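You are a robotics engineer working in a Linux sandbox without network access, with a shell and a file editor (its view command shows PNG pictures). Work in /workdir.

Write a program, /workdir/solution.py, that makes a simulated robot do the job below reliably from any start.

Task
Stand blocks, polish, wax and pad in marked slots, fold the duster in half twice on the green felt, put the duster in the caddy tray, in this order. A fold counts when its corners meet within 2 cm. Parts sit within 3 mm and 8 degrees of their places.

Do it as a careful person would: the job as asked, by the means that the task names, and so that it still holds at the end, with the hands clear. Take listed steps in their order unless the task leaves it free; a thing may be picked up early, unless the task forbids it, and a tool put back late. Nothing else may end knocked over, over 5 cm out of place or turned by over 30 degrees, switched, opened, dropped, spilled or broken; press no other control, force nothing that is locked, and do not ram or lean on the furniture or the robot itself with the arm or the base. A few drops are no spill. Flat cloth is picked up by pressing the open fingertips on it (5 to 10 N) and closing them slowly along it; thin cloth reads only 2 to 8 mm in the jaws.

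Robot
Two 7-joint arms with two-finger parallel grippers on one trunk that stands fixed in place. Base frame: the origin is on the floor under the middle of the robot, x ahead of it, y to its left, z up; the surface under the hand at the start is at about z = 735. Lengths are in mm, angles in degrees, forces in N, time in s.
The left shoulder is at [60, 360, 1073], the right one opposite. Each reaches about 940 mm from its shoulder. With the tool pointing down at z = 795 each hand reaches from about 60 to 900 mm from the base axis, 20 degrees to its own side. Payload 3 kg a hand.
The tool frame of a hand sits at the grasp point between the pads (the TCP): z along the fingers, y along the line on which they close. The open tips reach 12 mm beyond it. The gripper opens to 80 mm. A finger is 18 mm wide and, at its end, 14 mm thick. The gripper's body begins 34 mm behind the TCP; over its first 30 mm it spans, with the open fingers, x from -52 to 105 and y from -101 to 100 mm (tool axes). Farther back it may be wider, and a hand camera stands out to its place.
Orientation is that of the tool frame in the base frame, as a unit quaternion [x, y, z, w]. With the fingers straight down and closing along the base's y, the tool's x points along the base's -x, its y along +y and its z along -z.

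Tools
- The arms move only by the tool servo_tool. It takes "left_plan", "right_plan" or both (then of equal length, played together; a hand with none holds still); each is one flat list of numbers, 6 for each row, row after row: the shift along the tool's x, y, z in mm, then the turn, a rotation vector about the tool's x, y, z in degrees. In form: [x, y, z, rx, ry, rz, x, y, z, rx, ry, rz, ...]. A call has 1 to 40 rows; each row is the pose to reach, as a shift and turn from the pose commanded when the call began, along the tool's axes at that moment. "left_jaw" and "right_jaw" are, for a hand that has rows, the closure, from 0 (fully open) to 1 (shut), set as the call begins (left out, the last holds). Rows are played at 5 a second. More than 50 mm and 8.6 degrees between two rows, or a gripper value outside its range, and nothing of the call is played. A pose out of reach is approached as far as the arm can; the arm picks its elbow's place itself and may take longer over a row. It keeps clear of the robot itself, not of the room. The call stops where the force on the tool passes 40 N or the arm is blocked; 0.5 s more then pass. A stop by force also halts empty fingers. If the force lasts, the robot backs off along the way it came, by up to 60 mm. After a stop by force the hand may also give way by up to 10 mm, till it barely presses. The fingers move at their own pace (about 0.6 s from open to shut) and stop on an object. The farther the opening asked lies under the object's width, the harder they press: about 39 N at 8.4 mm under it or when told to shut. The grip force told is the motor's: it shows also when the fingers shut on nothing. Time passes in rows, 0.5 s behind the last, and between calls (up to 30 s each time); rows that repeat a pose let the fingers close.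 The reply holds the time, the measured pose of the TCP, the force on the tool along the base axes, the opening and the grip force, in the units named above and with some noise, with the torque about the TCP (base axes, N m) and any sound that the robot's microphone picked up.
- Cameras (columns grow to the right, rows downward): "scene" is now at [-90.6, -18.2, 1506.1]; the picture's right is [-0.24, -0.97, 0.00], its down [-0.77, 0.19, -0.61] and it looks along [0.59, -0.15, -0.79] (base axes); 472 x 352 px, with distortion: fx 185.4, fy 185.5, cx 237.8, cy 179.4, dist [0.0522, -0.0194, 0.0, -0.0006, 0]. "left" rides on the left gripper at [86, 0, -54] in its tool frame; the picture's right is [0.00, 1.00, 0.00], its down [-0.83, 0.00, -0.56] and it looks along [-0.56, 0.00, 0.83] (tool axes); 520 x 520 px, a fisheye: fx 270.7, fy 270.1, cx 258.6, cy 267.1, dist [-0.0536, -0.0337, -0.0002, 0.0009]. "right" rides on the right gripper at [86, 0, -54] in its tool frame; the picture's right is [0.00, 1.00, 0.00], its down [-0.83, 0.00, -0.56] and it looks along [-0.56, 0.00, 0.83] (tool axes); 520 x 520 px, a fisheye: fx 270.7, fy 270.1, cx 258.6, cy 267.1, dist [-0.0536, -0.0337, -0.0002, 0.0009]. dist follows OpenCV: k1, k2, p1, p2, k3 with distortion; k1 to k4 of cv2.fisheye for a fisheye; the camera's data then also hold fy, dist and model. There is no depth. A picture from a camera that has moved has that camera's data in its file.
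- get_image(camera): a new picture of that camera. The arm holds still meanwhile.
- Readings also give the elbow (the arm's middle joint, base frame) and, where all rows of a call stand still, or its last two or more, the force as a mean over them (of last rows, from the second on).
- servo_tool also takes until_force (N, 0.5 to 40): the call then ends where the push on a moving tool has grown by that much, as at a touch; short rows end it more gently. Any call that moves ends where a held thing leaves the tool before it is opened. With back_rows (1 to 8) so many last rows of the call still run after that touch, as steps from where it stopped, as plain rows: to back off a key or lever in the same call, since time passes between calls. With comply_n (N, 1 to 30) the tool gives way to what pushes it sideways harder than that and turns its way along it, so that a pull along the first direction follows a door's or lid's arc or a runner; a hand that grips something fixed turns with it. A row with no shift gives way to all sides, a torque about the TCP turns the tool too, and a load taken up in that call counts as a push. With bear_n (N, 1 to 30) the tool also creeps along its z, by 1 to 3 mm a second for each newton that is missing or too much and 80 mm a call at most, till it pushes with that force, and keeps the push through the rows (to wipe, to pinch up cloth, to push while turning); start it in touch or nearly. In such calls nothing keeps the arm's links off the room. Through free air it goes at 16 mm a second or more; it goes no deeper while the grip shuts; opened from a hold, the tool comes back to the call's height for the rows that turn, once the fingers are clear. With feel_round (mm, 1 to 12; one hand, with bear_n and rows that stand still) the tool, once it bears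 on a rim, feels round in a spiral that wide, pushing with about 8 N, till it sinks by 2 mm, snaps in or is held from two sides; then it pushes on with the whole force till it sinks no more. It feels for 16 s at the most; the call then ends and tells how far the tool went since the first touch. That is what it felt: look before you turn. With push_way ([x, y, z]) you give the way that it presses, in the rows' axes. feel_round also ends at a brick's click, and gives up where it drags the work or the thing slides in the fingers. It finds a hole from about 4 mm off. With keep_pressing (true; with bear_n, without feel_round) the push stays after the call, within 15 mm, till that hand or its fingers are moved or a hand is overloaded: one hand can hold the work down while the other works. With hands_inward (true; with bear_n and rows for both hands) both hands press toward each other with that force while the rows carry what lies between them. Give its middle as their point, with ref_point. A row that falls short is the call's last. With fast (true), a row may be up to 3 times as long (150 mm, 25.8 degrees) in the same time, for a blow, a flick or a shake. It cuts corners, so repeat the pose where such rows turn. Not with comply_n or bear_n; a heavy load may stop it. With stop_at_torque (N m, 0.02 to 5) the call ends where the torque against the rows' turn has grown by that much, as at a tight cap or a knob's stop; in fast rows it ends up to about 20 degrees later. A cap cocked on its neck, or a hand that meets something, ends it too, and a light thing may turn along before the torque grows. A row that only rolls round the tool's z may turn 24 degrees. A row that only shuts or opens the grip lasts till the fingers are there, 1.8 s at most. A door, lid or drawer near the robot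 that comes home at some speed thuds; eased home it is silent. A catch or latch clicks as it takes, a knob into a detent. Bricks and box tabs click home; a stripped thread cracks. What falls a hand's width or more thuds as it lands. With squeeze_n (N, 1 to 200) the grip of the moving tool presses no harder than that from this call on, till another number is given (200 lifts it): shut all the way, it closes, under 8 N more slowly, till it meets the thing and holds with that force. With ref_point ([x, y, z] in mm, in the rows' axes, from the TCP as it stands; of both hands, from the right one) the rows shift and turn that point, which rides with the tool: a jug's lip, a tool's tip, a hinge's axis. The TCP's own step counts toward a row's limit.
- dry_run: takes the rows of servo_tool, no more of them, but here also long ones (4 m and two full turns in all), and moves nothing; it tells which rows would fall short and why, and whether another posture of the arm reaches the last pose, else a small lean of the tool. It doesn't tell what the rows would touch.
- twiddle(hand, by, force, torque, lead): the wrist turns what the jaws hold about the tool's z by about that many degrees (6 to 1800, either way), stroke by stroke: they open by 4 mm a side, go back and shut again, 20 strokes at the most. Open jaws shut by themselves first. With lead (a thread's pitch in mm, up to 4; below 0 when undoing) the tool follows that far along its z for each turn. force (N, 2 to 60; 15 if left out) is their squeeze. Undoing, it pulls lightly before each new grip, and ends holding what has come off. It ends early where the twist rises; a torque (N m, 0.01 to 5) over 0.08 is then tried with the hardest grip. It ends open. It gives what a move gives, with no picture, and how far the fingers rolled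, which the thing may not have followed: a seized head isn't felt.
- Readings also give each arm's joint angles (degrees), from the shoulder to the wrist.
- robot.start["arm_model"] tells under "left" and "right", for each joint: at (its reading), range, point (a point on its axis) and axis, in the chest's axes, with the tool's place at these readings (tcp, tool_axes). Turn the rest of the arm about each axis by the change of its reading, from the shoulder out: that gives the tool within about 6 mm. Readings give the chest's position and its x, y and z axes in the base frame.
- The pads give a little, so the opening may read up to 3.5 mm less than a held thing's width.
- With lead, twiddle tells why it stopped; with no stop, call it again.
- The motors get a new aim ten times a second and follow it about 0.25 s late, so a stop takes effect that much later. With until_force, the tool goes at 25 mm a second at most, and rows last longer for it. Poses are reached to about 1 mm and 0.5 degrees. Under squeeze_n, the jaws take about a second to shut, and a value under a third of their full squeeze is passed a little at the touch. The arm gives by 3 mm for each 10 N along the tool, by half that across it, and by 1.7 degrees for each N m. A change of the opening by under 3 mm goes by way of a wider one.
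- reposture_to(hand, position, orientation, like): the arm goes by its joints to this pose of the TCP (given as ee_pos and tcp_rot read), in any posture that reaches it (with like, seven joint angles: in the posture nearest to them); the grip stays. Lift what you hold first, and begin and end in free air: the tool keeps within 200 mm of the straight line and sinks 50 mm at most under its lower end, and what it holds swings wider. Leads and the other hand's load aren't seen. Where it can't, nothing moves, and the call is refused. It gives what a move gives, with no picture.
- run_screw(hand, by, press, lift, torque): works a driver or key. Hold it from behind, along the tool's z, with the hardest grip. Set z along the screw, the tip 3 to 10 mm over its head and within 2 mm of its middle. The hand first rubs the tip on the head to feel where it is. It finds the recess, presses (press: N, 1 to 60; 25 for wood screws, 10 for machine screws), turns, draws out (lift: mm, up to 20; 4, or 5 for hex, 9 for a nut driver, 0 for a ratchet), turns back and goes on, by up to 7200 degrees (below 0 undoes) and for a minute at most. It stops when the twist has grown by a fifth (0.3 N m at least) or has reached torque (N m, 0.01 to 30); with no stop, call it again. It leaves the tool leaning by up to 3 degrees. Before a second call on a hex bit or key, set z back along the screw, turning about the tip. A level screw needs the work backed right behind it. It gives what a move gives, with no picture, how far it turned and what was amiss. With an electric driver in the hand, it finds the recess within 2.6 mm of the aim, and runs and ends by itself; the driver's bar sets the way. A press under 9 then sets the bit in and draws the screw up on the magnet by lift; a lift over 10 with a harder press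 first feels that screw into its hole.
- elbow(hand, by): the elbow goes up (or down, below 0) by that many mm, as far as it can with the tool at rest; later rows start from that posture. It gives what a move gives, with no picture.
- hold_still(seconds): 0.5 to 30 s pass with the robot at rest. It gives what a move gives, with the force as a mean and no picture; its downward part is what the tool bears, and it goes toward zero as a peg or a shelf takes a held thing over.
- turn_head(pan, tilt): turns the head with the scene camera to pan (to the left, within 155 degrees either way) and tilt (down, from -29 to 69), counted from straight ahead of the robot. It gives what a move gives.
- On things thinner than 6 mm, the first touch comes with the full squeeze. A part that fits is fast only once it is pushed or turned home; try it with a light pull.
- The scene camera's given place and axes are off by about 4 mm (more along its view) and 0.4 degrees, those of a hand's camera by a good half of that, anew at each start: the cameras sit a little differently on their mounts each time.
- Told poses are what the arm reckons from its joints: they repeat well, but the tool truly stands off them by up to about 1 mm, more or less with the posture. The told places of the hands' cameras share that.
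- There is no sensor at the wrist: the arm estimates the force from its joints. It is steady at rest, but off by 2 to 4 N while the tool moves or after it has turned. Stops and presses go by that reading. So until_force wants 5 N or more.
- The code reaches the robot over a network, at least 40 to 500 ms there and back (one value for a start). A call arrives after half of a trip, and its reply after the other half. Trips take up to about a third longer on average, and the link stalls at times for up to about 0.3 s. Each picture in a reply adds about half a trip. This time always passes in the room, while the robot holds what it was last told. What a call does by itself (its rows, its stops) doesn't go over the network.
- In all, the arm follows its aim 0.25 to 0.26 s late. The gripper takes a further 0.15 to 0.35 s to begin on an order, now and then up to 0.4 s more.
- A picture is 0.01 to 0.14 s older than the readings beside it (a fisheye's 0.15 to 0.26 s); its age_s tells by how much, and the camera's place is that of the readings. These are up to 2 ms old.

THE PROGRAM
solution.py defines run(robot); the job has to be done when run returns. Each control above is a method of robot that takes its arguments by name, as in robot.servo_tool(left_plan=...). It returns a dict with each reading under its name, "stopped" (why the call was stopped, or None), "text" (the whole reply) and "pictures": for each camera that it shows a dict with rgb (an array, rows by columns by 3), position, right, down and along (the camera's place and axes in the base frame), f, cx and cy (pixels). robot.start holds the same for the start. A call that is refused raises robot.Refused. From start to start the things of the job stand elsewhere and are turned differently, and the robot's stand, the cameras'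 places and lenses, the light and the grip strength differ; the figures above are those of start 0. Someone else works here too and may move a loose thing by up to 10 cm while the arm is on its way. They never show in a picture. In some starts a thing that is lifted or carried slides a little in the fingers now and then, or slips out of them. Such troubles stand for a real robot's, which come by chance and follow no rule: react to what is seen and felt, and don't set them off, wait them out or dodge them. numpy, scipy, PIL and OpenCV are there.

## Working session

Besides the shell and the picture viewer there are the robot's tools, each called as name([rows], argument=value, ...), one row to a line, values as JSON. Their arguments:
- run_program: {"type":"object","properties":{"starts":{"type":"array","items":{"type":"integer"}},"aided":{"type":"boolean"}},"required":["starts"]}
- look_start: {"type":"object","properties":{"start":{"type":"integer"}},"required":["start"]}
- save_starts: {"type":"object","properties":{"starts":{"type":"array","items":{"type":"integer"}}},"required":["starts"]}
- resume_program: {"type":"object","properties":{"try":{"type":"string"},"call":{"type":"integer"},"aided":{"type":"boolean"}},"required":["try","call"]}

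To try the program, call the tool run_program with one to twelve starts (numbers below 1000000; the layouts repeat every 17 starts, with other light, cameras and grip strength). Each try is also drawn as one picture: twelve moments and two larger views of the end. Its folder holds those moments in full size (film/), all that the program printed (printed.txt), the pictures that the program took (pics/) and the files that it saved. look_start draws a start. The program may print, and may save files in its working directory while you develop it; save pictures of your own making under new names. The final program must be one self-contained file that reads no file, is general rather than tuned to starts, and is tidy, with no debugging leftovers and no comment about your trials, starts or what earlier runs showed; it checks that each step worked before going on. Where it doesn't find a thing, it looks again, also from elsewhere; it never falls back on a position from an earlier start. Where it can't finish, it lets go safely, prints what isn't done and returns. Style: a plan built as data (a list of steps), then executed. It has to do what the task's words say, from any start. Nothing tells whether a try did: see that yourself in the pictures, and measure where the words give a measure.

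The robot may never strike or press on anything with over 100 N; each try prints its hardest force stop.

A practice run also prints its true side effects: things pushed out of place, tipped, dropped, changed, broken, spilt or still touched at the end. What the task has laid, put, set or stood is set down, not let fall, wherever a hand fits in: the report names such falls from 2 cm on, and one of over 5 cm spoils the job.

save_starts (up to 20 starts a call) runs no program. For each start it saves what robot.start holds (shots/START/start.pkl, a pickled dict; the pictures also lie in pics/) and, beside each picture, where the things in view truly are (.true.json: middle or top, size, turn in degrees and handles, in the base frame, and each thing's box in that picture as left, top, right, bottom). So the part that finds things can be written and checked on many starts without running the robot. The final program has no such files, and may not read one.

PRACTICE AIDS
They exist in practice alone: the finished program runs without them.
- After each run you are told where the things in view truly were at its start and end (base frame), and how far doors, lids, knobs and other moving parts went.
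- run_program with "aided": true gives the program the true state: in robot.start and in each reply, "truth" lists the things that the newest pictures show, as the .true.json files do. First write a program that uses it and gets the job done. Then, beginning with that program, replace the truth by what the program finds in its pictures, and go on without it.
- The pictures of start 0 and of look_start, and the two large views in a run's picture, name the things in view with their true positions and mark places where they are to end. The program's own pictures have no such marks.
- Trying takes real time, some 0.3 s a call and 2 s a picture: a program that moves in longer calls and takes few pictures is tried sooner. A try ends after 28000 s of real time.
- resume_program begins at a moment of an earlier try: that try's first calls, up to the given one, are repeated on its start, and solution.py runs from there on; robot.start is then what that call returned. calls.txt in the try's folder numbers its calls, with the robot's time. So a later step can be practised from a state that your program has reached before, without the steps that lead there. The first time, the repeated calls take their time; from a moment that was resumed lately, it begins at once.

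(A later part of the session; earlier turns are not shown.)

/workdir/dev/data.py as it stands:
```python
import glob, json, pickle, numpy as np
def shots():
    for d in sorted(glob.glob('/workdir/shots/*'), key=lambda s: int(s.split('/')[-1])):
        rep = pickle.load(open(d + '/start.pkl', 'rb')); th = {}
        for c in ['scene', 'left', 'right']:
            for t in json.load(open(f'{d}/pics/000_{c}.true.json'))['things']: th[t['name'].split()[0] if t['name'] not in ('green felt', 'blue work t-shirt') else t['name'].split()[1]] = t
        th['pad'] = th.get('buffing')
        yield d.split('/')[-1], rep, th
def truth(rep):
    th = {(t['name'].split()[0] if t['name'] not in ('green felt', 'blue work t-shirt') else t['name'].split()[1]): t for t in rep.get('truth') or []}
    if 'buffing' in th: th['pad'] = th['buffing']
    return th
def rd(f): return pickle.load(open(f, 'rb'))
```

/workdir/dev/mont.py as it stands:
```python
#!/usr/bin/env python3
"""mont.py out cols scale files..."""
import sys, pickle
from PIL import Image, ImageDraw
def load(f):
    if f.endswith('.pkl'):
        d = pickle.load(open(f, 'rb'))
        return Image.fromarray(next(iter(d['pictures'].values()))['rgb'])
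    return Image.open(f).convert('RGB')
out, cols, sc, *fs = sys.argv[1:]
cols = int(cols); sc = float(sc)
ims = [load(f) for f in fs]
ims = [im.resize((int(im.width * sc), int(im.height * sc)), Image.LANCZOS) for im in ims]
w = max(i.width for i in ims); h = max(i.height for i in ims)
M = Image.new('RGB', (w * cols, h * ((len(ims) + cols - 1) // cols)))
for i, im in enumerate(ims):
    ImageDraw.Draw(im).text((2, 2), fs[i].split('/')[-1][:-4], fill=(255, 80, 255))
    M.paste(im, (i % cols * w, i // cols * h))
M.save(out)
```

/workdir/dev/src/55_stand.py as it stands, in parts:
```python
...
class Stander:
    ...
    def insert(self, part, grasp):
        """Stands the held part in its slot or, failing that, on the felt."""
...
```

```bash
cd /workdir; cat dev/src/50_bench.py dev/src/55_stand.py
```

```text
# ---------------------------------------------------------------- what is where

FOUND, SURE = 0.25, 0.42  # the likeness from which a part counts as seen, and as seen for certain


class Relief:
    """The heights of all that stands on the table, on a grid of spots."""
    CELL = 4.0

    def __init__(self, spots, clouds):
        self.origin, self.ground, self.top = spots[0, 0, :2], spots[..., 2], spots[..., 2].copy()
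        for cloud in clouds:
            np.maximum.at(self.top, self.cells(cloud), cloud[:, 2])

    def cells(self, points, every=1):
        cells = np.clip((points[..., :2] - self.origin) / self.CELL + 0.5, 0, np.subtract(self.top.shape, 1))
        return tuple(np.moveaxis(cells.astype(int) // every, -1, 0))

    def widened(self, margin):
        return cv2.dilate(self.top, cv2.getStructuringElement(cv2.MORPH_ELLIPSE, (2 * int(margin / self.CELL) + 1,) * 2))

    def depth_within(self, points):
        """How far inside the hull of the points each spot lies."""
        mask = np.zeros(self.top.shape, np.uint8)
        cv2.fillConvexPoly(mask, cv2.convexHull(np.column_stack(self.cells(points)[::-1]).astype(np.int32)), 1)
        return ndimage.distance_transform_edt(mask) * self.CELL

    def route(self, start, end, step, floor, pits):
        """Points, a step apart, of a short way within the hull of the floor that keeps off tall things and pits."""
        inside = self.depth_within(np.vstack([floor[:, :2], start[:2] + 45 * way(np.arange(0, 360, 45))]))
        cost = (1 + 5 * ramp(inside, 60, 0) + 50 * (inside == 0) + 4 * sum(self.depth_within(pit) > 0 for pit in pits)
                + sum(self.widened(margin) - self.ground for margin in (20, 32, 44, 56)) / 30)[::3, ::3]
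        moves = list(itertools.product((-1, 0, 1), repeat=2))
        left = np.full(cost.shape, np.inf)
        left[self.cells(end, 3)] = 0.0
        for _ in range(sum(cost.shape)):
            left[1:-1, 1:-1] = np.min([np.roll(left, m, (0, 1)) + cost * np.hypot(*m) for m in moves], 0)[1:-1, 1:-1]
        cells = [np.array(self.cells(start, 3))]
        while 0 < left[tuple(cells[-1])] < np.inf:
            cells.append(min(cells[-1] + moves, key=lambda cell: left[tuple(cell)]))
        points = np.vstack([start[:2], self.origin + (np.array(cells)[1:-1] * 3 + 1) * self.CELL, end[:2]])
        for _ in range(4):
            points[1:-1] = (points[:-2] + points[1:-1] + points[2:]) / 3
        along = np.r_[0.0, np.cumsum(norm(np.diff(points, axis=0)))]
        marks = np.linspace(0, along[-1], int(along[-1] / step) + 2)
        return np.column_stack([np.interp(marks, along, coordinate) for coordinate in points.T])


class Bench:
    """Where the felt, the caddy and the parts are, as last seen."""

    def __init__(self, arms):
        self.arms = arms
        self.felt = self.caddy = None
        self.slots = {}
        self.poses = {}
        self.unseen = set()
        self.ends_known = set()
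        self.duster = np.zeros((0, 3))

    def find_furniture(self):
        """Finds the felt and the caddy, and measures the right camera's mounting against the caddy."""
        arms = self.arms
        views = [arms.view(camera, arms.robot.start) for camera in arms.robot.start["pictures"]]
        for x, y in ((None, None), (330, 330), (480, 200), (380, 520)):
            if x:
                arms.travel({hand: camera_pose((x, y * SIDE[hand], TABLE_Z + 430), 0, 15) for hand in HANDS})
                views = [arms.look(camera) for camera in ("scene", *HANDS)]
            self.felt, self.caddy = find_felt(views), Caddy.find(views)
            if self.felt and self.caddy and self.measure_caddy():
                return
        raise StepFailed("the felt and the caddy were not both found")

    def measure_caddy(self):
        arms = self.arms
        arms.make_room_for("right")
        views = [self.view_from("right", self.caddy, eye, yaw, pitch) for eye, yaw, pitch in
                 (((-130, 0, 190), 0, 20), ((-80, 70, 160), -70, 0), ((-80, -70, 160), 80, 0))]
        pose, mount_error, support = Caddy.calibrate(views, Caddy.find(views) or self.caddy)
        if support < 0.6:
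            return False
        self.caddy, arms.mount_error["right"] = pose, mount_error
        self.slots = Caddy.read_labels(views, pose, PARTS)
        return True

    def view_from(self, hand, frame, eye, yaw=0.0, pitch=15.0):
        """A picture from a place given in a frame on the table."""
        self.arms.travel({hand: frame @ camera_pose(eye, yaw, pitch)}, FULLY_OPEN)
        return self.arms.look(hand)

    def ground(self, points):
        """The points, brought to the height of what lies under them: table, felt, caddy or tray."""
        on_felt, on_caddy = (frame.inverse(at(points, 0.0))[..., :2] for frame in (self.felt, self.caddy))
        return at(points, np.select(
            [(abs(on_caddy - Caddy.TRAY[:2]) < Caddy.TRAY_SIZE / 2).all(-1), (abs(on_caddy) < Caddy.SIZE / 2).all(-1),
             (abs(on_felt) < FELT_SIDE / 2).all(-1)], [Caddy.TOP_Z + Caddy.TRAY[2], Caddy.TOP_Z, FELT_Z], TABLE_Z))

    def spots(self, middle, half_x, half_y):
        return self.ground(middle[:2] + grid(np.arange(-half_x, half_x, 4), np.arange(-half_y, half_y, 4)))

    def seat(self, part):
        """The pose of the part when it stands in its slot."""
        return self.caddy @ Pose(at(self.slots[part.name], -Caddy.SLOT_DEPTH), np.eye(3))

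    def is_seated(self, part):
        pose = self.poses.get(part)
        return bool(pose) and pose.tilt < 6 and norm(pose.place - self.seat(part).place) < 5.0

    def clouds(self, but=None):
        return {part: pose(part.skin) for part, pose in self.poses.items() if part is not but}

    def relief(self):
        spots = self.spots(self.felt.place, 420, 640)
        tray = self.caddy(at(Caddy.TRAY[:2] + grid(*(np.arange(-half, half, 3) for half in Caddy.TRAY_SIZE / 2)), 0.0))
        return Relief(spots, [*self.clouds().values(), self.duster + 30 * UP, tray.reshape(-1, 3)])

    def route(self, relief, start, end, step):
        floor = np.vstack([self.felt(rectangle_edges(0.0, FELT_SIDE)[:, :3]),
                           self.caddy(rectangle_edges(0.0, Caddy.SIZE)[:, :3])])
        pits = [self.caddy(at(middle + 32 * way(np.arange(0, 360, 45)), 0.0)) for middle in self.slots.values()]
        return relief.route(start, end, step, floor, pits)

    def fits(self, hand, tool, opening):
        """Whether the hand can be there: within reach, off the ground, and with the wrist over the table."""
        if not in_reach(hand, tool) or self.felt.inverse(tool((0, 0, -310)))[0] > 320:
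            return False
        points = tool(hand_points(opening))
        return (points - self.ground(points))[:, 2].min() > 2.0

    def clear_for(self, view, part, place):
        """Where the picture isn't taken up by other parts that are nearer than the place."""
        far = norm((place - view.eye.place)[:2])
        return view.clear_of(cloud for cloud in self.clouds(but=part).values()
                             if norm((cloud.mean(0) - view.eye.place)[:2]) < far and norm(cloud.mean(0) - place) < 150)

    def survey(self):
        """Looks over the table for all loose parts, from further places while one isn't seen."""
        rounds = [[("left", (-150, 290, 290)), ("left", (20, 220, 290)), ("right", (-90, 40, 280))],
                  [("right", (-110, -300, 290)), ("right", (10, -130, 260))],
                  [("right", (40, 100, 210)), ("left", (-180, 170, 210)), ("left", (-30, 360, 210))]]
        missing = [part for part in PARTS if not self.is_seated(part)]
        spots, views = self.spots(self.felt.place, 360, 520), []
        for part in missing:
            self.poses.pop(part, None)
        for stations in rounds:
            for hand, eye in stations:
                self.arms.make_room_for(hand)
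                views.append(self.view_from(hand, self.felt, eye))
            for rests, part in itertools.product((1, None), missing):
                if part not in self.poses:
                    self.search(part, views, spots, rests, 0.5 if rests else FOUND if stations is rounds[-1] else SURE)
            self.unseen = set(PARTS) - set(self.poses)
            if not self.unseen:
                break
        self.duster = duster_cloud(views, spots, self.clouds().values())

    def search(self, part, views, spots, rests=None, enough=SURE):
        """Looks for a part in the pictures and notes its pose. With rests=1, only for one that is upright."""
        pose, score = part.search(views, [view.clear for view in views], spots, part.rests[:rests])
        clears = [self.clear_for(view, part, pose.place) for view in views]
        score = max(score, part.agreement(views, clears, pose))
        if not rests and 0.1 < score < 0.5:
            leaning, leaning_score = part.lean(views, clears, pose)
            if leaning_score > 1.25 * score and abs(wrap(leaning.tilt, 90)) > 6:
                pose, score = leaning, leaning_score
        crowded = any(norm((cloud - pose(part.skin).mean(0))).min() < 8 for cloud in self.clouds(but=part).values())
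        if score > enough and not crowded:
            self.poses[part] = pose
            self.ends_known.discard(part)

    def tell_ends(self, block):
        """Looks at an end of a fallen block, to learn which of the two is its printed top."""
        pose = self.poses[block]
        ways = [pose, pose @ Pose(block.height * UP, turn((0, 180, 0)))]
        looks = [(hand, camera_pose(at(way_up(150 * UP), TRAVEL_Z + 65), yaw, 12.0), i)
                 for hand in HANDS for i, way_up in enumerate(ways)
                 for yaw in heading(-way_up.axes[:, 2]) + np.array([-50, 0, 50])]
        hand, tool, i = min(looks, key=lambda look: 1000 * (not in_reach(*look[:2])) + abs(stretch(*look[:2]) - 480)
                            + abs(yaw_of(*look[:2])))
        self.arms.make_room_for(hand)
        self.arms.travel({hand: tool}, FULLY_OPEN)
        view = self.arms.look(hand)
        seen, _ = block.fit([view], [self.clear_for(view, block, pose.place)], ways[i], (5, 5, 0, 0, 0, 6))
        self.poses[block] = ways[i if block.shows_print(view, seen) else 1 - i]
        self.ends_known.add(block)

    def recheck(self, part, view):
        """Corrects a loose part's pose from a close picture, or forgets it if the part is not about there."""
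        pose = self.poses.pop(part)
        clears = [self.clear_for(view, part, pose.place)]
        pose, _ = part.fit([view], clears, pose, (5, 5, 0, 0, 0, 6), reaches=(12, 8, 5, 3))
        pose, support = part.fit([view], clears, pose, (2, 2, 0.5, 1, 1, 2), reaches=(4, 2.5))
        if support > 0.5 and part.agreement([view], clears, pose) > FOUND:
            self.poses[part] = pose
        else:
            self.search(part, [view], self.spots(pose.place, 130, 130))

    def recheck_around(self, target, view):
        """Rechecks a part and those of its loose neighbours that the picture shows well."""
        middle = self.poses[target].place
        for part, pose in list(self.poses.items()):
            near = norm(pose.place - middle) < 130 and not self.is_seated(part)
            if part is target or near and sample(self.clear_for(view, part, pose.place),
                                                 view.project(pose(part.skin))).mean() > 0.9:
                self.recheck(part, view)

    def track_caddy(self, view, held=()):
        """Corrects the caddy's pose, and that of the parts in it, from a picture. Tells whether it was seen."""
        seated = [part for part in PARTS if self.is_seated(part)]
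        hidden_by = [cloud[cloud[:, 2] > Caddy.TOP_Z - 4] for part, cloud in self.clouds().items() if part in seated]
        pose, support = Caddy.track(view, self.caddy, [*hidden_by, *held])
        if support < 0.6:
            pose, support = Caddy.track(view, Caddy.find([view]) or self.caddy, held)
            support *= 1 + 0.07 * len(seated)
        if support < 0.6:
            return False
        self.caddy = pose
        self.poses.update({part: self.seat(part) for part in seated})
        return True

    def check_seated(self, part, view):
        """Looks whether the part stands at the bottom of its slot, and notes it if so."""
        self.poses[part] = self.seat(part)
        self.track_caddy(view)
        seat = self.poses.pop(part)
        sunk = view.silhouette(seat(part.skin[part.skin[:, 2] > Caddy.SLOT_DEPTH + 3]))
        clears = [self.clear_for(view, part, seat.place) * cv2.dilate(sunk, np.ones((9, 9), np.uint8))]
        pose, _ = part.fit([view], clears, seat, (1, 1, 3, 1, 1, 1))
        if norm(pose.place - seat.place) < 4.0 and part.agreement([view], clears, pose) > FOUND:
            self.poses[part] = seat


def duster_cloud(views, spots, parts):
    """Points of the duster: where all pictures that see a point show yellow, away from the parts."""
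    points = at(spots[::2, ::2].reshape(-1, 3), TABLE_Z + 12)
    for view in views:
        pixels = view.project(points)
        points = points[sample(view.colour("yellow"), pixels) + 0.5 > sample(view.clear, pixels)]
    points = points[sum(sample(view.clear, view.project(points)) for view in views) > 1.5]
    for cloud in parts:
        points = points[norm((points - cloud.mean(0))[:, :2]) > 28]
    return np.vstack([points, points + 25 * UP])
# ---------------------------------------------------------------- standing the parts in the caddy

@dataclass
class Grasp:
    hand: str
    hold: Pose      # the tool in the part's frame
    width: float
    final: bool     # whether the part can go into its slot held like this

    @property
    def opening(self):
        return self.width + 14.0


class Stander:
    """Stands parts in their slots. Only the right hand reaches those; other grasps bring a part to the felt first."""

    def __init__(self, arms, bench):
        self.arms, self.bench = arms, bench
        self.misses = []

    def stand(self, parts):
        """Stands the parts in their slots, the handiest first."""
        bench = self.bench
        for _ in range(8 + 5 * len(parts)):
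            loose = [part for part in parts if not bench.is_seated(part)]
            unplaced = set(PARTS) - set(bench.poses)
            if not loose:
                return
            if unplaced.issuperset(loose) or unplaced - bench.unseen:
                bench.survey()
                for part in bench.unseen.intersection(loose):
                    self.look_into_slot(part)
                if not any(part in bench.poses for part in loose):
                    raise StepFailed(f"the {loose[0].name} is nowhere to be seen")
                continue
            for block in set(BLOCKS).intersection(bench.poses) - bench.ends_known:
                if bench.poses[block].tilt > 45:
                    bench.tell_ends(block)
            part, grasp = self.next_move([part for part in loose if part in bench.poses])
            if self.pick(part, grasp):
                if part in loose and grasp.final:
                    self.insert(part, grasp)
                else:
                    self.set_aside(part, grasp)
        loose = [part.name for part in parts if not bench.is_seated(part)]
        if loose:
            raise StepFailed(f"the {loose[0]} would not go into its slot")

    def next_move(self, wanted):
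        """A wanted part and a grasp for it or, where all are hemmed in, a neighbour to take out of the way."""
        bench = self.bench
        rated = [(merit - 0.03 * bench.slots[part.name][1], part, grasp)
                 for part in wanted for merit, grasp in self.grasps(part)]
        for part, pose in ({} if rated else bench.poses).items():
            distance = min(norm(pose.place - bench.poses[other].place) for other in wanted)
            if distance < 170 and not bench.is_seated(part):
                rated += [(merit - 0.3 * distance, part, grasp) for merit, grasp in self.grasps(part)]
        if not rated:
            raise StepFailed(f"no hand can get at the {wanted[0].name}")
        return max(rated, key=lambda move: move[0])[1:]

    def grasps(self, part):
        """The ways to take the part as it stands or lies, each with its merit."""
        bench, pose = self.bench, self.bench.poses[part]
        others = np.vstack([np.zeros((0, 3)), *bench.clouds(but=part).values()])
        slants = {0: 0} if pose.tilt < 15 else {0: 0, -38: -3, -46: -2, 54: -5, -90: -25, 90: -25}
        for yaw, (slant, bonus) in itertools.product(range(0, 360, 90 if part in BLOCKS else 10), slants.items()):
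            width = part.SIZE[0] if part in BLOCKS and yaw % 180 else part.width
            hold = tool_pose(part.grip_height * UP, yaw)
            if slant:
                # A fallen part is taken above its middle, so that the fingertips stay off the table.
                upwards = np.sign(slant) * way(yaw) * (9.0 if part in BLOCKS else 2.0)
                hold = tool_pose(at(upwards, part.grip_height - 1), yaw, slant)
            tool = self.levelled(pose) @ hold
            for hand in HANDS if tool.tilt > 122 else ():
                grasp = Grasp(hand, hold, width, hand == "right" and width == part.width and not slant)
                room = hand_clearance(tool, grasp.opening, others)
                if room > 3.0 and bench.fits(hand, tool, grasp.opening) and in_reach(hand, tool.at_height(TRAVEL_Z)):
                    twist = abs(yaw_of(hand, tool) - (90.0 if part not in BLOCKS and hand == "right" else 0.0))
                    missed = sum(hand == other and norm(tool.place - miss.place) < 15
                                 and norm(turn_vector(tool.axes.T @ miss.axes)) < 25 for other, miss in self.misses)
                    yield (min(room, 14) + 0.5 * min(hand_clearance(tool, grasp.opening, bench.duster), 12)
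                           + 9 * grasp.final + bonus - 0.012 * twist - 15 * missed
                           - 0.1 * max(330 - stretch(hand, tool), 0)), grasp

    @staticmethod
    def levelled(pose):
        """The pose with a slight tilt taken out: a part that rests on a level surface has none."""
        nearest = pose.axes.T[abs(pose.axes[2]).argmax()]
        error = np.degrees(np.cross(nearest * np.sign(nearest[2]), UP))
        middle = Pose(40 * UP, np.eye(3))
        return (pose @ middle).nudged(np.r_[0, 0, 0, error]) @ middle.inverse if norm(error) < 4 else pose

    def pick(self, part, grasp):
        """Looks at the part from close above, then takes it. Tells whether the hand holds it."""
        arms, bench, hand = self.arms, self.bench, grasp.hand
        arms.make_room_for(hand)
        planned = self.levelled(bench.poses[part]) @ grasp.hold
        self.misses.append((hand, planned))
        if not arms.travel({hand: planned.at_height(TRAVEL_Z)}, grasp.opening):
            return False
        known = set(bench.poses)
        bench.recheck_around(part, arms.look(hand))
        if set(bench.poses) != known:
            return False
        pose = self.levelled(bench.poses[part])
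        tool = pose @ grasp.hold
        others = np.vstack([np.zeros((0, 3)), *bench.clouds(but=part).values()])
        if (norm(tool.place - planned.place) > 12 or norm(turn_vector(tool.axes.T @ planned.axes)) > 15
                or hand_clearance(tool, grasp.opening, others) < 2.0):
            return False
        del bench.poses[part]
        way_out = UP - tool.axes[2, 1] * tool.axes[:, 1]
        above = tool.shifted(way_out / way_out[2] * (pose(part.skin)[:, 2].max() + TIP + 12 - tool.place[2]))
        arms.move({hand: above.at_height(TRAVEL_Z - 5)})
        if not arms.follow({hand: line(arms.pose(hand), above, 5.0) + line(above, tool, 5.0)}, until_force=8.0):
            arms.grip([hand], 0.0, squeeze_n=part.squeeze)
            if abs(arms.opening(hand) - grasp.width + 1) < 3.5:
                grasp.hold = pose.inverse @ arms.pose(hand)
                self.misses.pop()
                return True
            arms.grip([hand], max(grasp.opening, arms.opening(hand) + 10))
        arms.move({hand: above.at_height(TRAVEL_Z)}, 20.0)
        return False

    def is_holding(self, grasp):
        return abs(self.arms.opening(grasp.hand) - grasp.width + 1) < 5.0

    def carry(self, part, grasp, goal):
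        """Takes the held part over the goal (a pose of the tool), low and round things. Tells if it's still held."""
        arms, hand, relief = self.arms, grasp.hand, self.bench.relief()
        start = arms.pose(hand)
        turning = [start, *swing(hand, start, goal)]
        route = [Pose(place, np.eye(3)) for place in at(self.bench.route(relief, start.place, goal.place, 17.0), 0.0)]
        count = max(len(turning), len(route)) - 1
        path = [Pose(there.place, turned.axes) for there, turned in zip(*(arms.spread(p, count) for p in (route, turning)))]
        points = np.vstack([grasp.hold.inverse(part.skin), hand_points(grasp.width) - 10 * UP])
        tops = relief.widened(12.0)
        tops += np.where(tops > FELT_Z + 2, 22.0, 14.0)
        heights = np.array([(tops[relief.cells(pose(points))] - pose(points)[:, 2]).max() for pose in path])
        heights = ndimage.maximum_filter1d(heights, 3)
        path = [pose.at_height((heights - 15.0 * abs(np.arange(count + 1) - i)).max()) for i, pose in enumerate(path)]
        stopped = arms.follow({hand: line(start, path[0], 17.0) + path[1:] + path[-1:]})
        if stopped and self.is_holding(grasp):
            arms.move({hand: arms.pose(hand).at_height(heights.max() + 20)}, 20.0)
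            arms.move({hand: goal.at_height(heights.max() + 20)}, 20.0)
        if not self.is_holding(grasp):
            arms.let_go(hand)
            return False
        return True

    def measure_hold(self, part, grasp, view):
        """Corrects, from a picture, how the part sits in the jaws. Tells whether it was seen there."""
        def fitted(guess, sigma):
            pose, support = part.fit([view], [view.field], guess, sigma, view.tool.axes, (4, 3, 2.5),
                                     grasp.hold.place[2])
            return support * part.likeness([view], [view.field], pose)[0], pose

        fits = [fitted(view.tool @ grasp.hold.inverse, (1.5, 1, 0.5, 1, 2, 1.5))]
        if fits[0][0] < 0.7:
            shifts = at(grid(np.arange(-16, 17, 1.5), np.arange(-9, 25, 1.5)).reshape(-1, 2), 0.0)[:, (0, 2, 1)]
            shifts, leans = shifts @ view.tool.axes.T, np.arange(-24, 25, 3)
            leaning = [view.tool @ Pose(np.zeros(3), turn((0, lean, 0))) @ grasp.hold.inverse for lean in leans]
            scores = np.array([part.likeness([view], [view.field], pose, shifts) for pose in leaning])
            for i in {len(leans) // 2, *np.argsort(-scores.max(1))[:4]}:
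                merit, pose = fitted(leaning[i].shifted(shifts[scores[i].argmax()]), (2, 1, 2, 1, 3, 1.5))
                fits.append((merit * (0.82 - abs(leans[i]) / 120), pose))
        merit, pose = max(fits, key=lambda fit: fit[0])
        if merit > 0.12:
            # Distance along the line of sight is what a picture tells least well: small changes of it are dropped.
            sunk = view.tool.inverse(pose.place)[2] - grasp.hold.inverse.place[2]
            if abs(sunk) < 3.5:
                pose = pose.shifted(view.tool.axes @ (0.6, 0.0, -1.0) * sunk)
            grasp.hold = pose.inverse @ view.tool
        return merit > 0.12

    def tool_for(self, part, grasp, goal, yaw):
        """The tool's pose that brings the held part to the goal, with the part turned so as to come nearest to yaw."""
        off = wrap(yaw + 90.0 - heading((goal @ grasp.hold).axes[:, 1]))
        twist = off if isinstance(part, Round) else 180.0 * round(off / 180.0)
        return goal @ Pose(np.zeros(3), spin(twist)) @ grasp.hold

    def over_slot(self, part, grasp, gap):
        """The tool's pose at which the part's foot is that far over the rim of its slot."""
        yaw = heading(self.bench.caddy.axes[:, 0]) + (90.0 if isinstance(part, Round) else 0.0)
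        return self.tool_for(part, grasp, self.bench.seat(part), yaw).shifted((Caddy.SLOT_DEPTH + gap) * UP)

    def sight(self, part, grasp):
        """Measures the held part and the caddy in one picture. Tells whether both were seen."""
        view = self.arms.look(grasp.hand)
        return (self.measure_hold(part, grasp, view)
                and self.bench.track_caddy(view, [(view.tool @ grasp.hold.inverse)(part.skin)]))

    def insert(self, part, grasp):
        """Stands the held part in its slot or, failing that, on the felt."""
        arms, hand = self.arms, grasp.hand
        if not self.carry(part, grasp, self.over_slot(part, grasp, 0.0)):
            return
        for aside in ((0, 0), (0, 0), (1.0, 0.6), (-1.0, -0.6), (-0.7, 0.8), (0.7, -0.8)):
            if not self.line_up(part, grasp):
                break
            if self.try_slot(part, grasp, aside):
                arms.grip([hand], grasp.width + 8.0)
                arms.move({hand: arms.pose(hand).shifted(14 * UP)})
                arms.grip([hand], grasp.width + 22.0)
                arms.move({hand: arms.pose(hand).at_height(TRAVEL_Z + 10)}, 20.0)
                self.bench.check_seated(part, arms.look(hand))
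                return
            arms.move({hand: self.over_slot(part, grasp, 9.0)}, 15.0)
        if self.is_holding(grasp):
            self.set_aside(part, grasp)
        else:
            arms.let_go(hand)
            self.look_into_slot(part)

    def line_up(self, part, grasp):
        """Brings the held part close over its slot by sight. Tells whether that worked."""
        arms, hand = self.arms, grasp.hand
        for _ in range(5):
            if not self.is_holding(grasp):
                break
            if not self.sight(part, grasp):
                arms.move({hand: arms.pose(hand).at_height(min(arms.pose(hand).place[2] + 60, TABLE_Z + 270))}, 20.0)
                continue
            goal = self.over_slot(part, grasp, 9.0)
            off = goal.place - arms.pose(hand).place
            if norm(off[:2]) < 3.5 and abs(off[2]) < 16.0:
                return True
            if norm(off[:2]) < 8.0 or self.carry(part, grasp, goal):
                arms.move({hand: goal}, 15.0)
        return False

    def try_slot(self, part, grasp, aside):
        """Lowers the part, a little aside of where its slot was seen if asked. Tells whether it went in."""
        arms, hand = self.arms, grasp.hand

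        def depth():
            return self.over_slot(part, grasp, 0.0).place[2] - arms.pose(hand).place[2]

        def sunk_to(goal):
            return arms.pose(hand).shifted((depth() - goal) * UP)

        arms.trim(hand, self.over_slot(part, grasp, 2.5) @ Pose(at(aside, 0.0), np.eye(3)))
        entered, home = sunk_to(3.5), Caddy.SLOT_DEPTH + 4.0
        arms.follow({hand: line(arms.pose(hand), entered, 1.5) + line(entered, sunk_to(home), 3.0)}, until_force=7.0)
        for force in (10.0, 14.0):
            if 3.0 < depth() < Caddy.SLOT_DEPTH - 2.0:
                arms.touch(hand, sunk_to(home), force, 3.0)
        if abs(depth()) < 4.0:
            grasp.hold = grasp.hold.shifted(-depth() * UP)
        return depth() > Caddy.SLOT_DEPTH - 9.0 and self.is_holding(grasp)

    def look_into_slot(self, part):
        self.arms.make_room_for("right")
        slot = self.bench.seat(part)
        self.bench.check_seated(part, self.bench.view_from("right", slot, (-50, 0, 220), 0.0, 10.0))

    def set_aside(self, part, grasp):
        """Stands the held part on a free spot of the felt; held from its side, it is laid there, top to the right."""
        arms, bench, hand = self.arms, self.bench, grasp.hand
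        others = np.vstack([bench.duster, *bench.clouds().values(), bench.caddy.place])
        rests = [Pose(np.zeros(3), spin(yaw)) for yaw in range(-180, 180, 30)]
        if grasp.hold.tilt < 110:
            lying = tool_pose(np.zeros(3)) @ grasp.hold.inverse
            rests = [Pose(-lying(part.skin)[:, 2].min() * UP, spin(yaw - heading(lying.axes[:, 2]))) @ lying
                     for yaw in (-120, -90, -60, 90)]
        rated = []
        for spot in bench.felt(at(grid(np.arange(-120, 121, 30), np.arange(-90, 121, 30)).reshape(-1, 2), 0.0)):
            room = norm((others - spot)[:, :2]).min()
            for goal in (rest.shifted(spot) for rest in rests):
                tool, now = goal @ grasp.hold, arms.pose(hand)
                if 300 < stretch(hand, tool) < 660 and bench.fits(hand, tool, grasp.opening):
                    effort = abs(yaw_of(hand, tool) - yaw_of(hand, now)) + norm(spot - now.place)
                    rated.append((min(room, 110) + 4 * min(hand_clearance(tool, grasp.opening, others), 25)
                                  - 0.05 * effort, goal))
        rated.sort(key=lambda pair: -pair[0])
        goal = next((goal for _, goal in rated[:200:8] if arms.can_reach(hand, goal @ grasp.hold)), None)
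        if not goal:
            self.misses.append((hand, arms.pose(hand)))
        elif self.carry(part, grasp, goal @ grasp.hold):
            arms.move({hand: (goal @ grasp.hold).shifted(14 * UP)}, 15.0)
            if self.is_holding(grasp):
                bench.poses[part] = goal
        arms.let_go(hand)
```

```bash
cd /workdir; cat dev/dbg.py dev/x_c.py dev/x_e.py dev/tail.py dev/show.sh dev/top.py dev/x_parts.py
```

```text
# ---- development only
import pickle as _pk, time as _tm, sys as _sys
np.set_printoptions(suppress=True, precision=1, linewidth=200)
_T0 = _tm.time(); _S = dict(n=0, calls=0, truth={}, arms=None)
def _log(*a):
    print('[%d %.0fs w%.0f]' % (_S['calls'], _S['arms'].readings['time'] if _S['arms'] else 0, _tm.time() - _T0), *a, file=_LOG); _LOG.flush()
_LOG = open('log.txt', 'w')
def _note(rep):
    _S['calls'] += 1
    for t in rep.get('truth') or []: _S['truth'][t['name']] = t
def _look(self, camera):
    rep = self.robot.get_image(camera=camera); _note(rep); _S['arms'] = self
    who = _sys._getframe(1).f_code.co_name
    d = {k: v for k, v in self.readings.items() if k not in ('pictures', 'arm_model', 'text')}; d.update(rep)
    if camera in HANDS: d['fix'] = self.mount_error[camera]
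    _pk.dump(d, open('p%03d_%s_%s.pkl' % (_S['calls'], camera, who.strip('<>')), 'wb'))
    return self.view(camera, rep)
Arms.look = _look
def _servo(self, **order):
    rep = self.robot.servo_tool(**order); _note(rep); _S['arms'] = self
    self.readings.update(rep)
    extra = [l for l in rep['text'].split('\n') if any(w in l for w in ('sound', 'heard', 'short', 'felt', 'slid', 'left the'))]
    if rep['stopped'] or extra:
        hs = [h for h in HANDS if h + '_plan' in order]
        _log('   stop:', (rep['stopped'] or '').split('; the commanded')[0].replace('the force on the tool changed by as much as was asked', 'touch'), [e[:200] for e in extra], *[(self.pose(h).place, self.opening(h)) for h in hs])
    return rep['stopped']
Arms.servo = _servo
def _fmt(v):
    if isinstance(v, Part): return v.name
    if isinstance(v, Pose): return 'P(%s %s)' % (v.place, turn_vector(v.axes))
    if isinstance(v, Grasp): i = v.hold.inverse; return 'G(%s w%.0f %s foot %s up %s)' % (v.hand, v.width, v.final, i.place, np.degrees(i.axes[:2, 2]))
    if isinstance(v, View): return 'V'
    if isinstance(v, (tuple, list)): return '(' + ', '.join(map(_fmt, v[:8])) + ')'
    if isinstance(v, dict): return '{' + ', '.join('%s: %s' % (_fmt(a), _fmt(b)) for a, b in v.items()) + '}'
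    if isinstance(v, np.ndarray): return str(v).replace('\n', '') if v.size < 14 else 'arr'
    if isinstance(v, float): return '%.2f' % v
    return str(v)[:200]
def _tr(part):
    t = next((t for n, t in _S['truth'].items() if part.name.split()[0] in n.split() and 'foot_top_z' in t), None)
    return t and 'TRUE %s yaw %s tilt %s' % (t['centre'], t['yaw'], t['tilt'])
def _trace(cls, name, after=None):
    f = getattr(cls, name)
    def g(self, *a, **k):
        r = f(self, *a, **k)
        if name == 'unwind': _S['calls'] += 1
        _log(name, _fmt(a), '->', _fmt(r), after(self, *a) if after else '')
        return r
    setattr(cls, name, g)
_pp = lambda s, p, *a: '%s %s' % (_fmt(s.poses.get(p)), _tr(p))
_trace(Arms, 'unwind', lambda s, h: s.readings[h + '_joint angles'])
_trace(Bench, 'measure_caddy', lambda s: _fmt((s.felt, s.caddy, s.arms.mount_error['right'])))
for _n in ('search', 'recheck', 'check_seated', 'tell_ends'): _trace(Bench, _n, _pp)
_trace(Bench, 'survey')
_trace(Bench, 'track_caddy', lambda s, *a: _fmt(s.caddy))
for _n in ('pick', 'measure_hold', 'try_slot', 'set_aside', 'carry'): _trace(Stander, _n, lambda s, p, *a: _tr(p))

# cloth experiment helpers
def D(): return _S['truth']['duster']
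def OC(): return np.array(D()['own_corners'],float)
def dl(tag): d=D(); _log(tag,'open',d['lies_open'],'top',d['top_z'],str(OC().astype(int).tolist()))
def F(arms,h): return np.array(arms.readings[h+'_contact_force'])
def top_look(arms,felt,tag='',hand='right'):
    arms.travel({hand:camera_pose(at(felt,TABLE_Z+340),0,11), OTHER[hand]:tool_pose((420,470*SIDE[OTHER[hand]]-80,TABLE_Z+250))},80)
    v=arms.look(hand); dl(tag); return v
def pinch1(arms,goals,opening=40,bear=7):
    still=lambda n,o=None,**k: arms.follow({h:[arms.pose(h)]*n for h in goals},o,**k)
    arms.move({h:g.at_height(FELT_Z+TIP+30) for h,g in goals.items()},30,opening,squeeze_n=200)
    arms.move({h:g.at_height(FELT_Z+TIP+5) for h,g in goals.items()},15)
    still(4,bear_n=bear); z=[arms.pose(h).place[2] for h in goals]; f=[F(arms,h)[2] for h in goals]
    for w in np.linspace(opening,5,int(opening/11)+1)[1:]: still(1,w,bear_n=bear)
    still(2,0,bear_n=bear)
    _log('pinch',opening,np.array(z),np.array(f),[(arms.pose(h).place-goals[h].place,arms.opening(h),arms.readings[h+'_grip_force']) for h in goals])
def pinch(arms,goals,opening=40,**k):
    arms.travel({h:g.at_height(TRAVEL_Z) for h,g in goals.items()},opening)
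    for i in range(3):
        pinch1(arms,goals,opening+15*i,**k)
        goals={h:g.nudged(np.r_[0,0,0,0,0,-45*SIDE[h]]) for h,g in goals.items() if arms.opening(h)<.5}
        if not goals: return True
def extra(arms): return [l for l in arms.readings['text'].split('\n') if not l.startswith(('left_','right_','time','chest','head','left joints','right joints'))]
def pair(x,y,z,d,yaw=90,pitch=0):
    return {h:tool_pose((x,y+SIDE[h]*d/2,z),-yaw*SIDE[h],pitch) for h in HANDS}
def gap(arms): return norm(arms.pose('left').place-arms.pose('right').place)
def st(arms,tag): _log(tag,'gap %.0f'%gap(arms),*[(arms.opening(h),F(arms,h)) for h in HANDS])
def gaps():
    c=OC(); _log('dist',{'%d%d'%(i,j):int(norm(c[i]-c[j])) for i in range(4) for j in range(i)})
def pr(m,z,d,ax,pitch=0):
    "ax = heading from left hand to right hand"
    return {h:tool_pose(at(np.array(m)-SIDE[h]*d/2*way(ax),z),ax if h=='left' else ax+180,pitch) for h in HANDS}
def edge_x(v,y,x0=400):
    xs=np.arange(x0,x0+150,.5); s=sample(v.colour('yellow'),v.project(at(grid(xs,[y-8,y,y+8]),FELT_Z+2))).mean(1)
    return xs[np.argmax(s>.5)]
def sweep(arms,G,opening,bear,shift):
    "closes in steps while the tool shifts by `shift` in all"
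    still=lambda n,o=None,**k: arms.follow({h:[arms.pose(h)]*n for h in G},o,**k)
    arms.travel({h:g.at_height(TRAVEL_Z) for h,g in G.items()},opening)
    arms.move({h:g.at_height(FELT_Z+TIP+30) for h,g in G.items()},30,opening,squeeze_n=200)
    arms.move({h:g.at_height(FELT_Z+TIP+5) for h,g in G.items()},15); still(4,bear_n=bear)
    for w in [*np.linspace(opening,5,int(opening/11)+1)[1:],0]:
        arms.follow({h:[g.shifted(at(shift,0)*(1-w/opening)).at_height(arms.pose(h).place[2])]*2 for h,g in G.items()},w,bear_n=bear)
    _log('sweep',[(arms.pose(h).place,arms.opening(h),arms.readings[h+'_grip_force']) for h in G])
PA,PO=-6,-30
def pr2(m,z,d,ax):
    a,b=pr(m,z,d,ax,PA),pr(m,z,d,ax,PO); return {'left':a['left'],'right':b['right']}
def shake(arms,n=4,a=14):
    P={h:arms.pose(h) for h in HANDS}
    arms.follow({h:[P[h].shifted((s*a,0,0)) for s in [1,-1]*n+[0]*8] for h in HANDS})
def run(robot):
    arms = Arms(robot); felt=np.array([514,-106.]); y=-80; x=530
    still=lambda h,n,o=None,**k: arms.follow({h:[arms.pose(h)]*n},o,**k)
    a,b=np.array([551,81.]),np.array([540,-208.]); e=unit(b-a)
    g={'left':tool_pose(at(a+14*e,0),heading(e)),'right':tool_pose(at(b-14*e,0),heading(-e))}
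    if not pinch(arms,g,50): return
    d=gap(arms)
    if arms.move(pair(x-80,y,930,d),15): return
    arms.move(pair(x-80,y,930,d+40),2,until_force=5); st(arms,'taut'); d=gap(arms)-5
    arms.move(pair(x-80,y,930,d)); arms.look('left'); dl('hung'); shake(arms); arms.look('left'); dl('shaken')
    arms.move(pair(x-80,y,880,d),15)
    arms.move(pair(x-35,y,850,d),10)
    arms.move(pair(x+65,y,756,d),12)
    arms.grip(HANDS,20,2); arms.move(pair(x+100,y,775,d),8); arms.move(pair(x+100,y,870,d),20)
    top_look(arms,felt,'fold1'); gaps(); c=OC(); y=c[:,1].mean()
    arms.travel({'right':tool_pose((600,-330,950),150),'left':tool_pose((490,y,800),0,0)},70); still('left',2); v=arms.look('left')
    ex=[edge_x(v,y+k) for k in (-32,-16,0,16,32)]; _log(ex); xa=np.mean(ex)+10; xo=xa+116; m=((xa+xo)/2,y); d=116
    if not pinch(arms,pr2(m,0,d,0),50): return
    arms.look('left')
    if arms.move(pr2(m,910,d,0),15): return
    arms.look('left'); dl('hung'); gaps()
    arms.move(pr2((450,-79),910,d,-90),15)
    arms.move(pr2((450,-79),880,d,-90),15)
    arms.move(pr2((490,-79),850,d,-90),10)
    arms.move(pr2((590,-79),760,d,-90),12)
    arms.grip(HANDS,20,2); arms.move(pr2((630,-79),780,d,-90),8); arms.move(pr2((630,-79),870,d+60,-90),20)
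    top_look(arms,felt,'fold2'); gaps()
_run = run
def run(robot):
    import traceback
    try: _run(robot)
    except Exception as e:
        _log(traceback.format_exc()); print('CRASH', repr(e)[:200], traceback.extract_tb(e.__traceback__)[-1][1:3])
#!/bin/bash
# show.sh RUN [scale] [cols]: log + montage
cd /workdir/runs/$1*; date +%T; cut -c1-220 log.txt | grep -v "touch \[\]" | sed -E 's/ [0-9]+s w[0-9]+\]/]/; s/array//g'
i=0; fs=""; for f in p*.pkl; do i=$((i+1)); case $f in *top_look*|*overview*) python3 /workdir/dev/top.py /tmp/t$i.png 1 520 ${HALF:-240} $f; fs="$fs /tmp/t$i.png";; p001_scene*) ;; *) fs="$fs $f";; esac; done
python3 /workdir/dev/mont.py /tmp/m.png ${3:-4} ${2:-0.6} $fs; tail -1 calls.txt
#!/usr/bin/env python3
"""top.py out cols px half files...: rectified top views round the duster (up = +x, left = +y), true corners marked"""
import sys; sys.path.insert(0,'/workdir/dev')
from lib import *
out,cols,px,half,*fs=sys.argv[1:]; px=int(px); half=float(half); ims=[]
for f in fs:
    r=rd(f); v=mkview(r); t=truth(r).get('duster')
    c=np.array(t['centre'][:2]) if t else v.eye.place[:2]
    g=np.linspace(half,-half,px); im=sample(v.rgb,v.project(at(c+grid(g,g),FELT_Z+3))).copy()
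    for i,k in enumerate(t['own_corners'] if t else []):
        k=np.array(k); k=v.eye.place+(k-v.eye.place)*(FELT_Z+3-v.eye.place[2])/(k[2]-v.eye.place[2])
        q=((half-(k[:2]-c))/(2*half)*(px-1))[::-1].round().astype(int); cv2.circle(im,tuple(map(int,q)),2,(255,0,0),-1); cv2.putText(im,str(i),(int(q[0])+4,int(q[1])),0,.4,(255,0,0))
    cv2.putText(im,f.split('/')[-2][:3]+' '+f.split('/')[-1][1:4] if '/' in f else f[1:4],(2,10),0,.4,(255,255,255)); ims.append(im)
save(out,tile(ims,int(cols)))
def run(robot):
    arms = Arms(robot); bench = Bench(arms); st = Stander(arms, bench)
    bench.find_furniture()
    try:
        for p in (BLOCKS,[POLISH],[WAX],[PAD]): st.stand(p)
    except StepFailed as e: print(e)
    arms.make_room_for('right'); arms.park(*HANDS)
    arms.grip(HANDS, 80)
```

```bash
cd /workdir; ls runs; cat dev/lib.py; HALF=190 dev/show.sh 033 0.75 3; python3 - <<'E'
import sys; sys.path.insert(0,'/workdir/dev')
from lib import *
import glob
r=rd(sorted(glob.glob('/workdir/runs/033*/p*.pkl'))[-1]); print(truth(r)['duster'])
E
```

```text
002_start1
003_start0
004_start10
005_start17
005_start21
005_start25
005_start28
006_start27
006_start28
006_start33
007_start33
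008_start33
010_start1
010_start16
010_start4
010_start8
011_start1
012_start4
012_start7
012_start8
013_start1
014_start1
015_start1
016_start1
017_start1
018_start1
019_start1
020_start1
021_start1
022_start1
023_start1
024_start1
025_start1
026_start1
027_start1
028_start1
029_start1
030_start1
031_start1
032_start1
033_start1
import glob as _g
for _f in sorted(_g.glob('/workdir/dev/src/*.py')): exec(compile(open(_f).read(), _f, 'exec'))
from data import *
from vis import save, tile
np.set_printoptions(suppress=True, precision=2, linewidth=200)
def mkview(rep, cam=None, fix=np.zeros(6)):
    cam = cam or next(iter(rep['pictures']))
    if cam == 'scene': return View(rep['pictures'][cam])
    p = rep['pictures'][cam]
    if cam + '_ee_pos' in rep:
        return View(p, Pose(np.array(rep[cam + '_ee_pos']), Rotation.from_quat(rep[cam + '_tcp_rot']).as_matrix()), rep[cam + '_width'], rep.get('fix', fix))
    A = np.array([p['right'], p['down'], p['along']]).T @ np.array([[0, 1, 0], [-.8269, 0, -.5623], [-.5623, 0, .8269]])
    return View(p, Pose(p['position'] - A @ [85.2, 0.2, -54.4], A), rep.get('w', 80), fix)
def draw(view, pts, im=None, col=(255, 0, 255), k=2):
    im = cv2.resize(view.rgb, None, fx=k, fy=k, interpolation=cv2.INTER_CUBIC) if im is None else im
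    for u, v in view.project(pts): cv2.circle(im, (int(round((u + .5) * k - .5)), int(round((v + .5) * k - .5))), 1, col, -1)
    return im
00:23:56
[9] pinch 50 [750.6 750.7] [5.5 2.7] [(([  1.1,  -0.2, 750.5]), 1.8, 37.0), (([  0.8,   0. , 750.4]), 2.0, 36.7)]
[11] taut gap 275 (1.8, ([ 0.2, -3.5, -0.9])) (2.0, ([0.1, 6.1, 0.2]))
[13] hung open 0.07 top 930.0 [[450, -225, 785], [439, -210, 785], [456, 73, 799], [442, 58, 780]]
[15] shaken open 0.07 top 931.0 [[449, -226, 785], [437, -210, 786], [453, 73, 799], [439, 58, 780]]
[23] fold1 open 0.52 top 752.0 [[467, -228, 743], [465, -215, 745], [478, 76, 738], [460, 58, 751]]
[23] dist {'10': 13, '20': 304, '21': 291, '30': 286, '31': 273, '32': 28}
[26] [np.float64(455.5), np.float64(455.0), np.float64(454.0), np.float64(453.0), np.float64(452.5)]
[35]    stop: stopped in row 1 (left hand): the held thing left the tool ['stopped in row 1 (left hand): the held thing left the tool; the commanded pose is now the measured one'] (([465.7, -77.1, 751.4]),
[36] pinch 50 [751.1 753.5] [7.7 8.4] [(([  2.1,  -0.3, 751.2]), 2.4, 37.3), (([ -1.8,   0.8, 753.4]), 1.8, 37.1)]
[39] hung open 0.08 top 910.0 [[465, -90, 749], [454, -94, 784], [472, -65, 762], [460, -53, 781]]
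[39] dist {'10': 36, '20': 29, '21': 40, '30': 49, '31': 41, '32': 25}
[48] fold2 open 0.28 top 762.0 [[447, -20, 741], [477, -10, 744], [479, -30, 738], [492, -19, 738]]
[48] dist {'10': 31, '20': 33, '21': 20, '30': 45, '31': 18, '32': 17}
310 646.8 s get_image
{'name': 'duster', 'centre': [537.0, -85.0, 742.0], 'corners': [[447.0, -20.0, 741.0], [456.0, -153.0, 752.0], [600.0, -156.0, 742.0], [604.0, -11.0, 749.0]], 'top_z': 762.0, 'own_corners': [[447.0, -20.0, 741.0], [477.0, -10.0, 744.0], [479.0, -30.0, 738.0], [492.0, -19.0, 738.0]], 'lies_open': 0.28}
```

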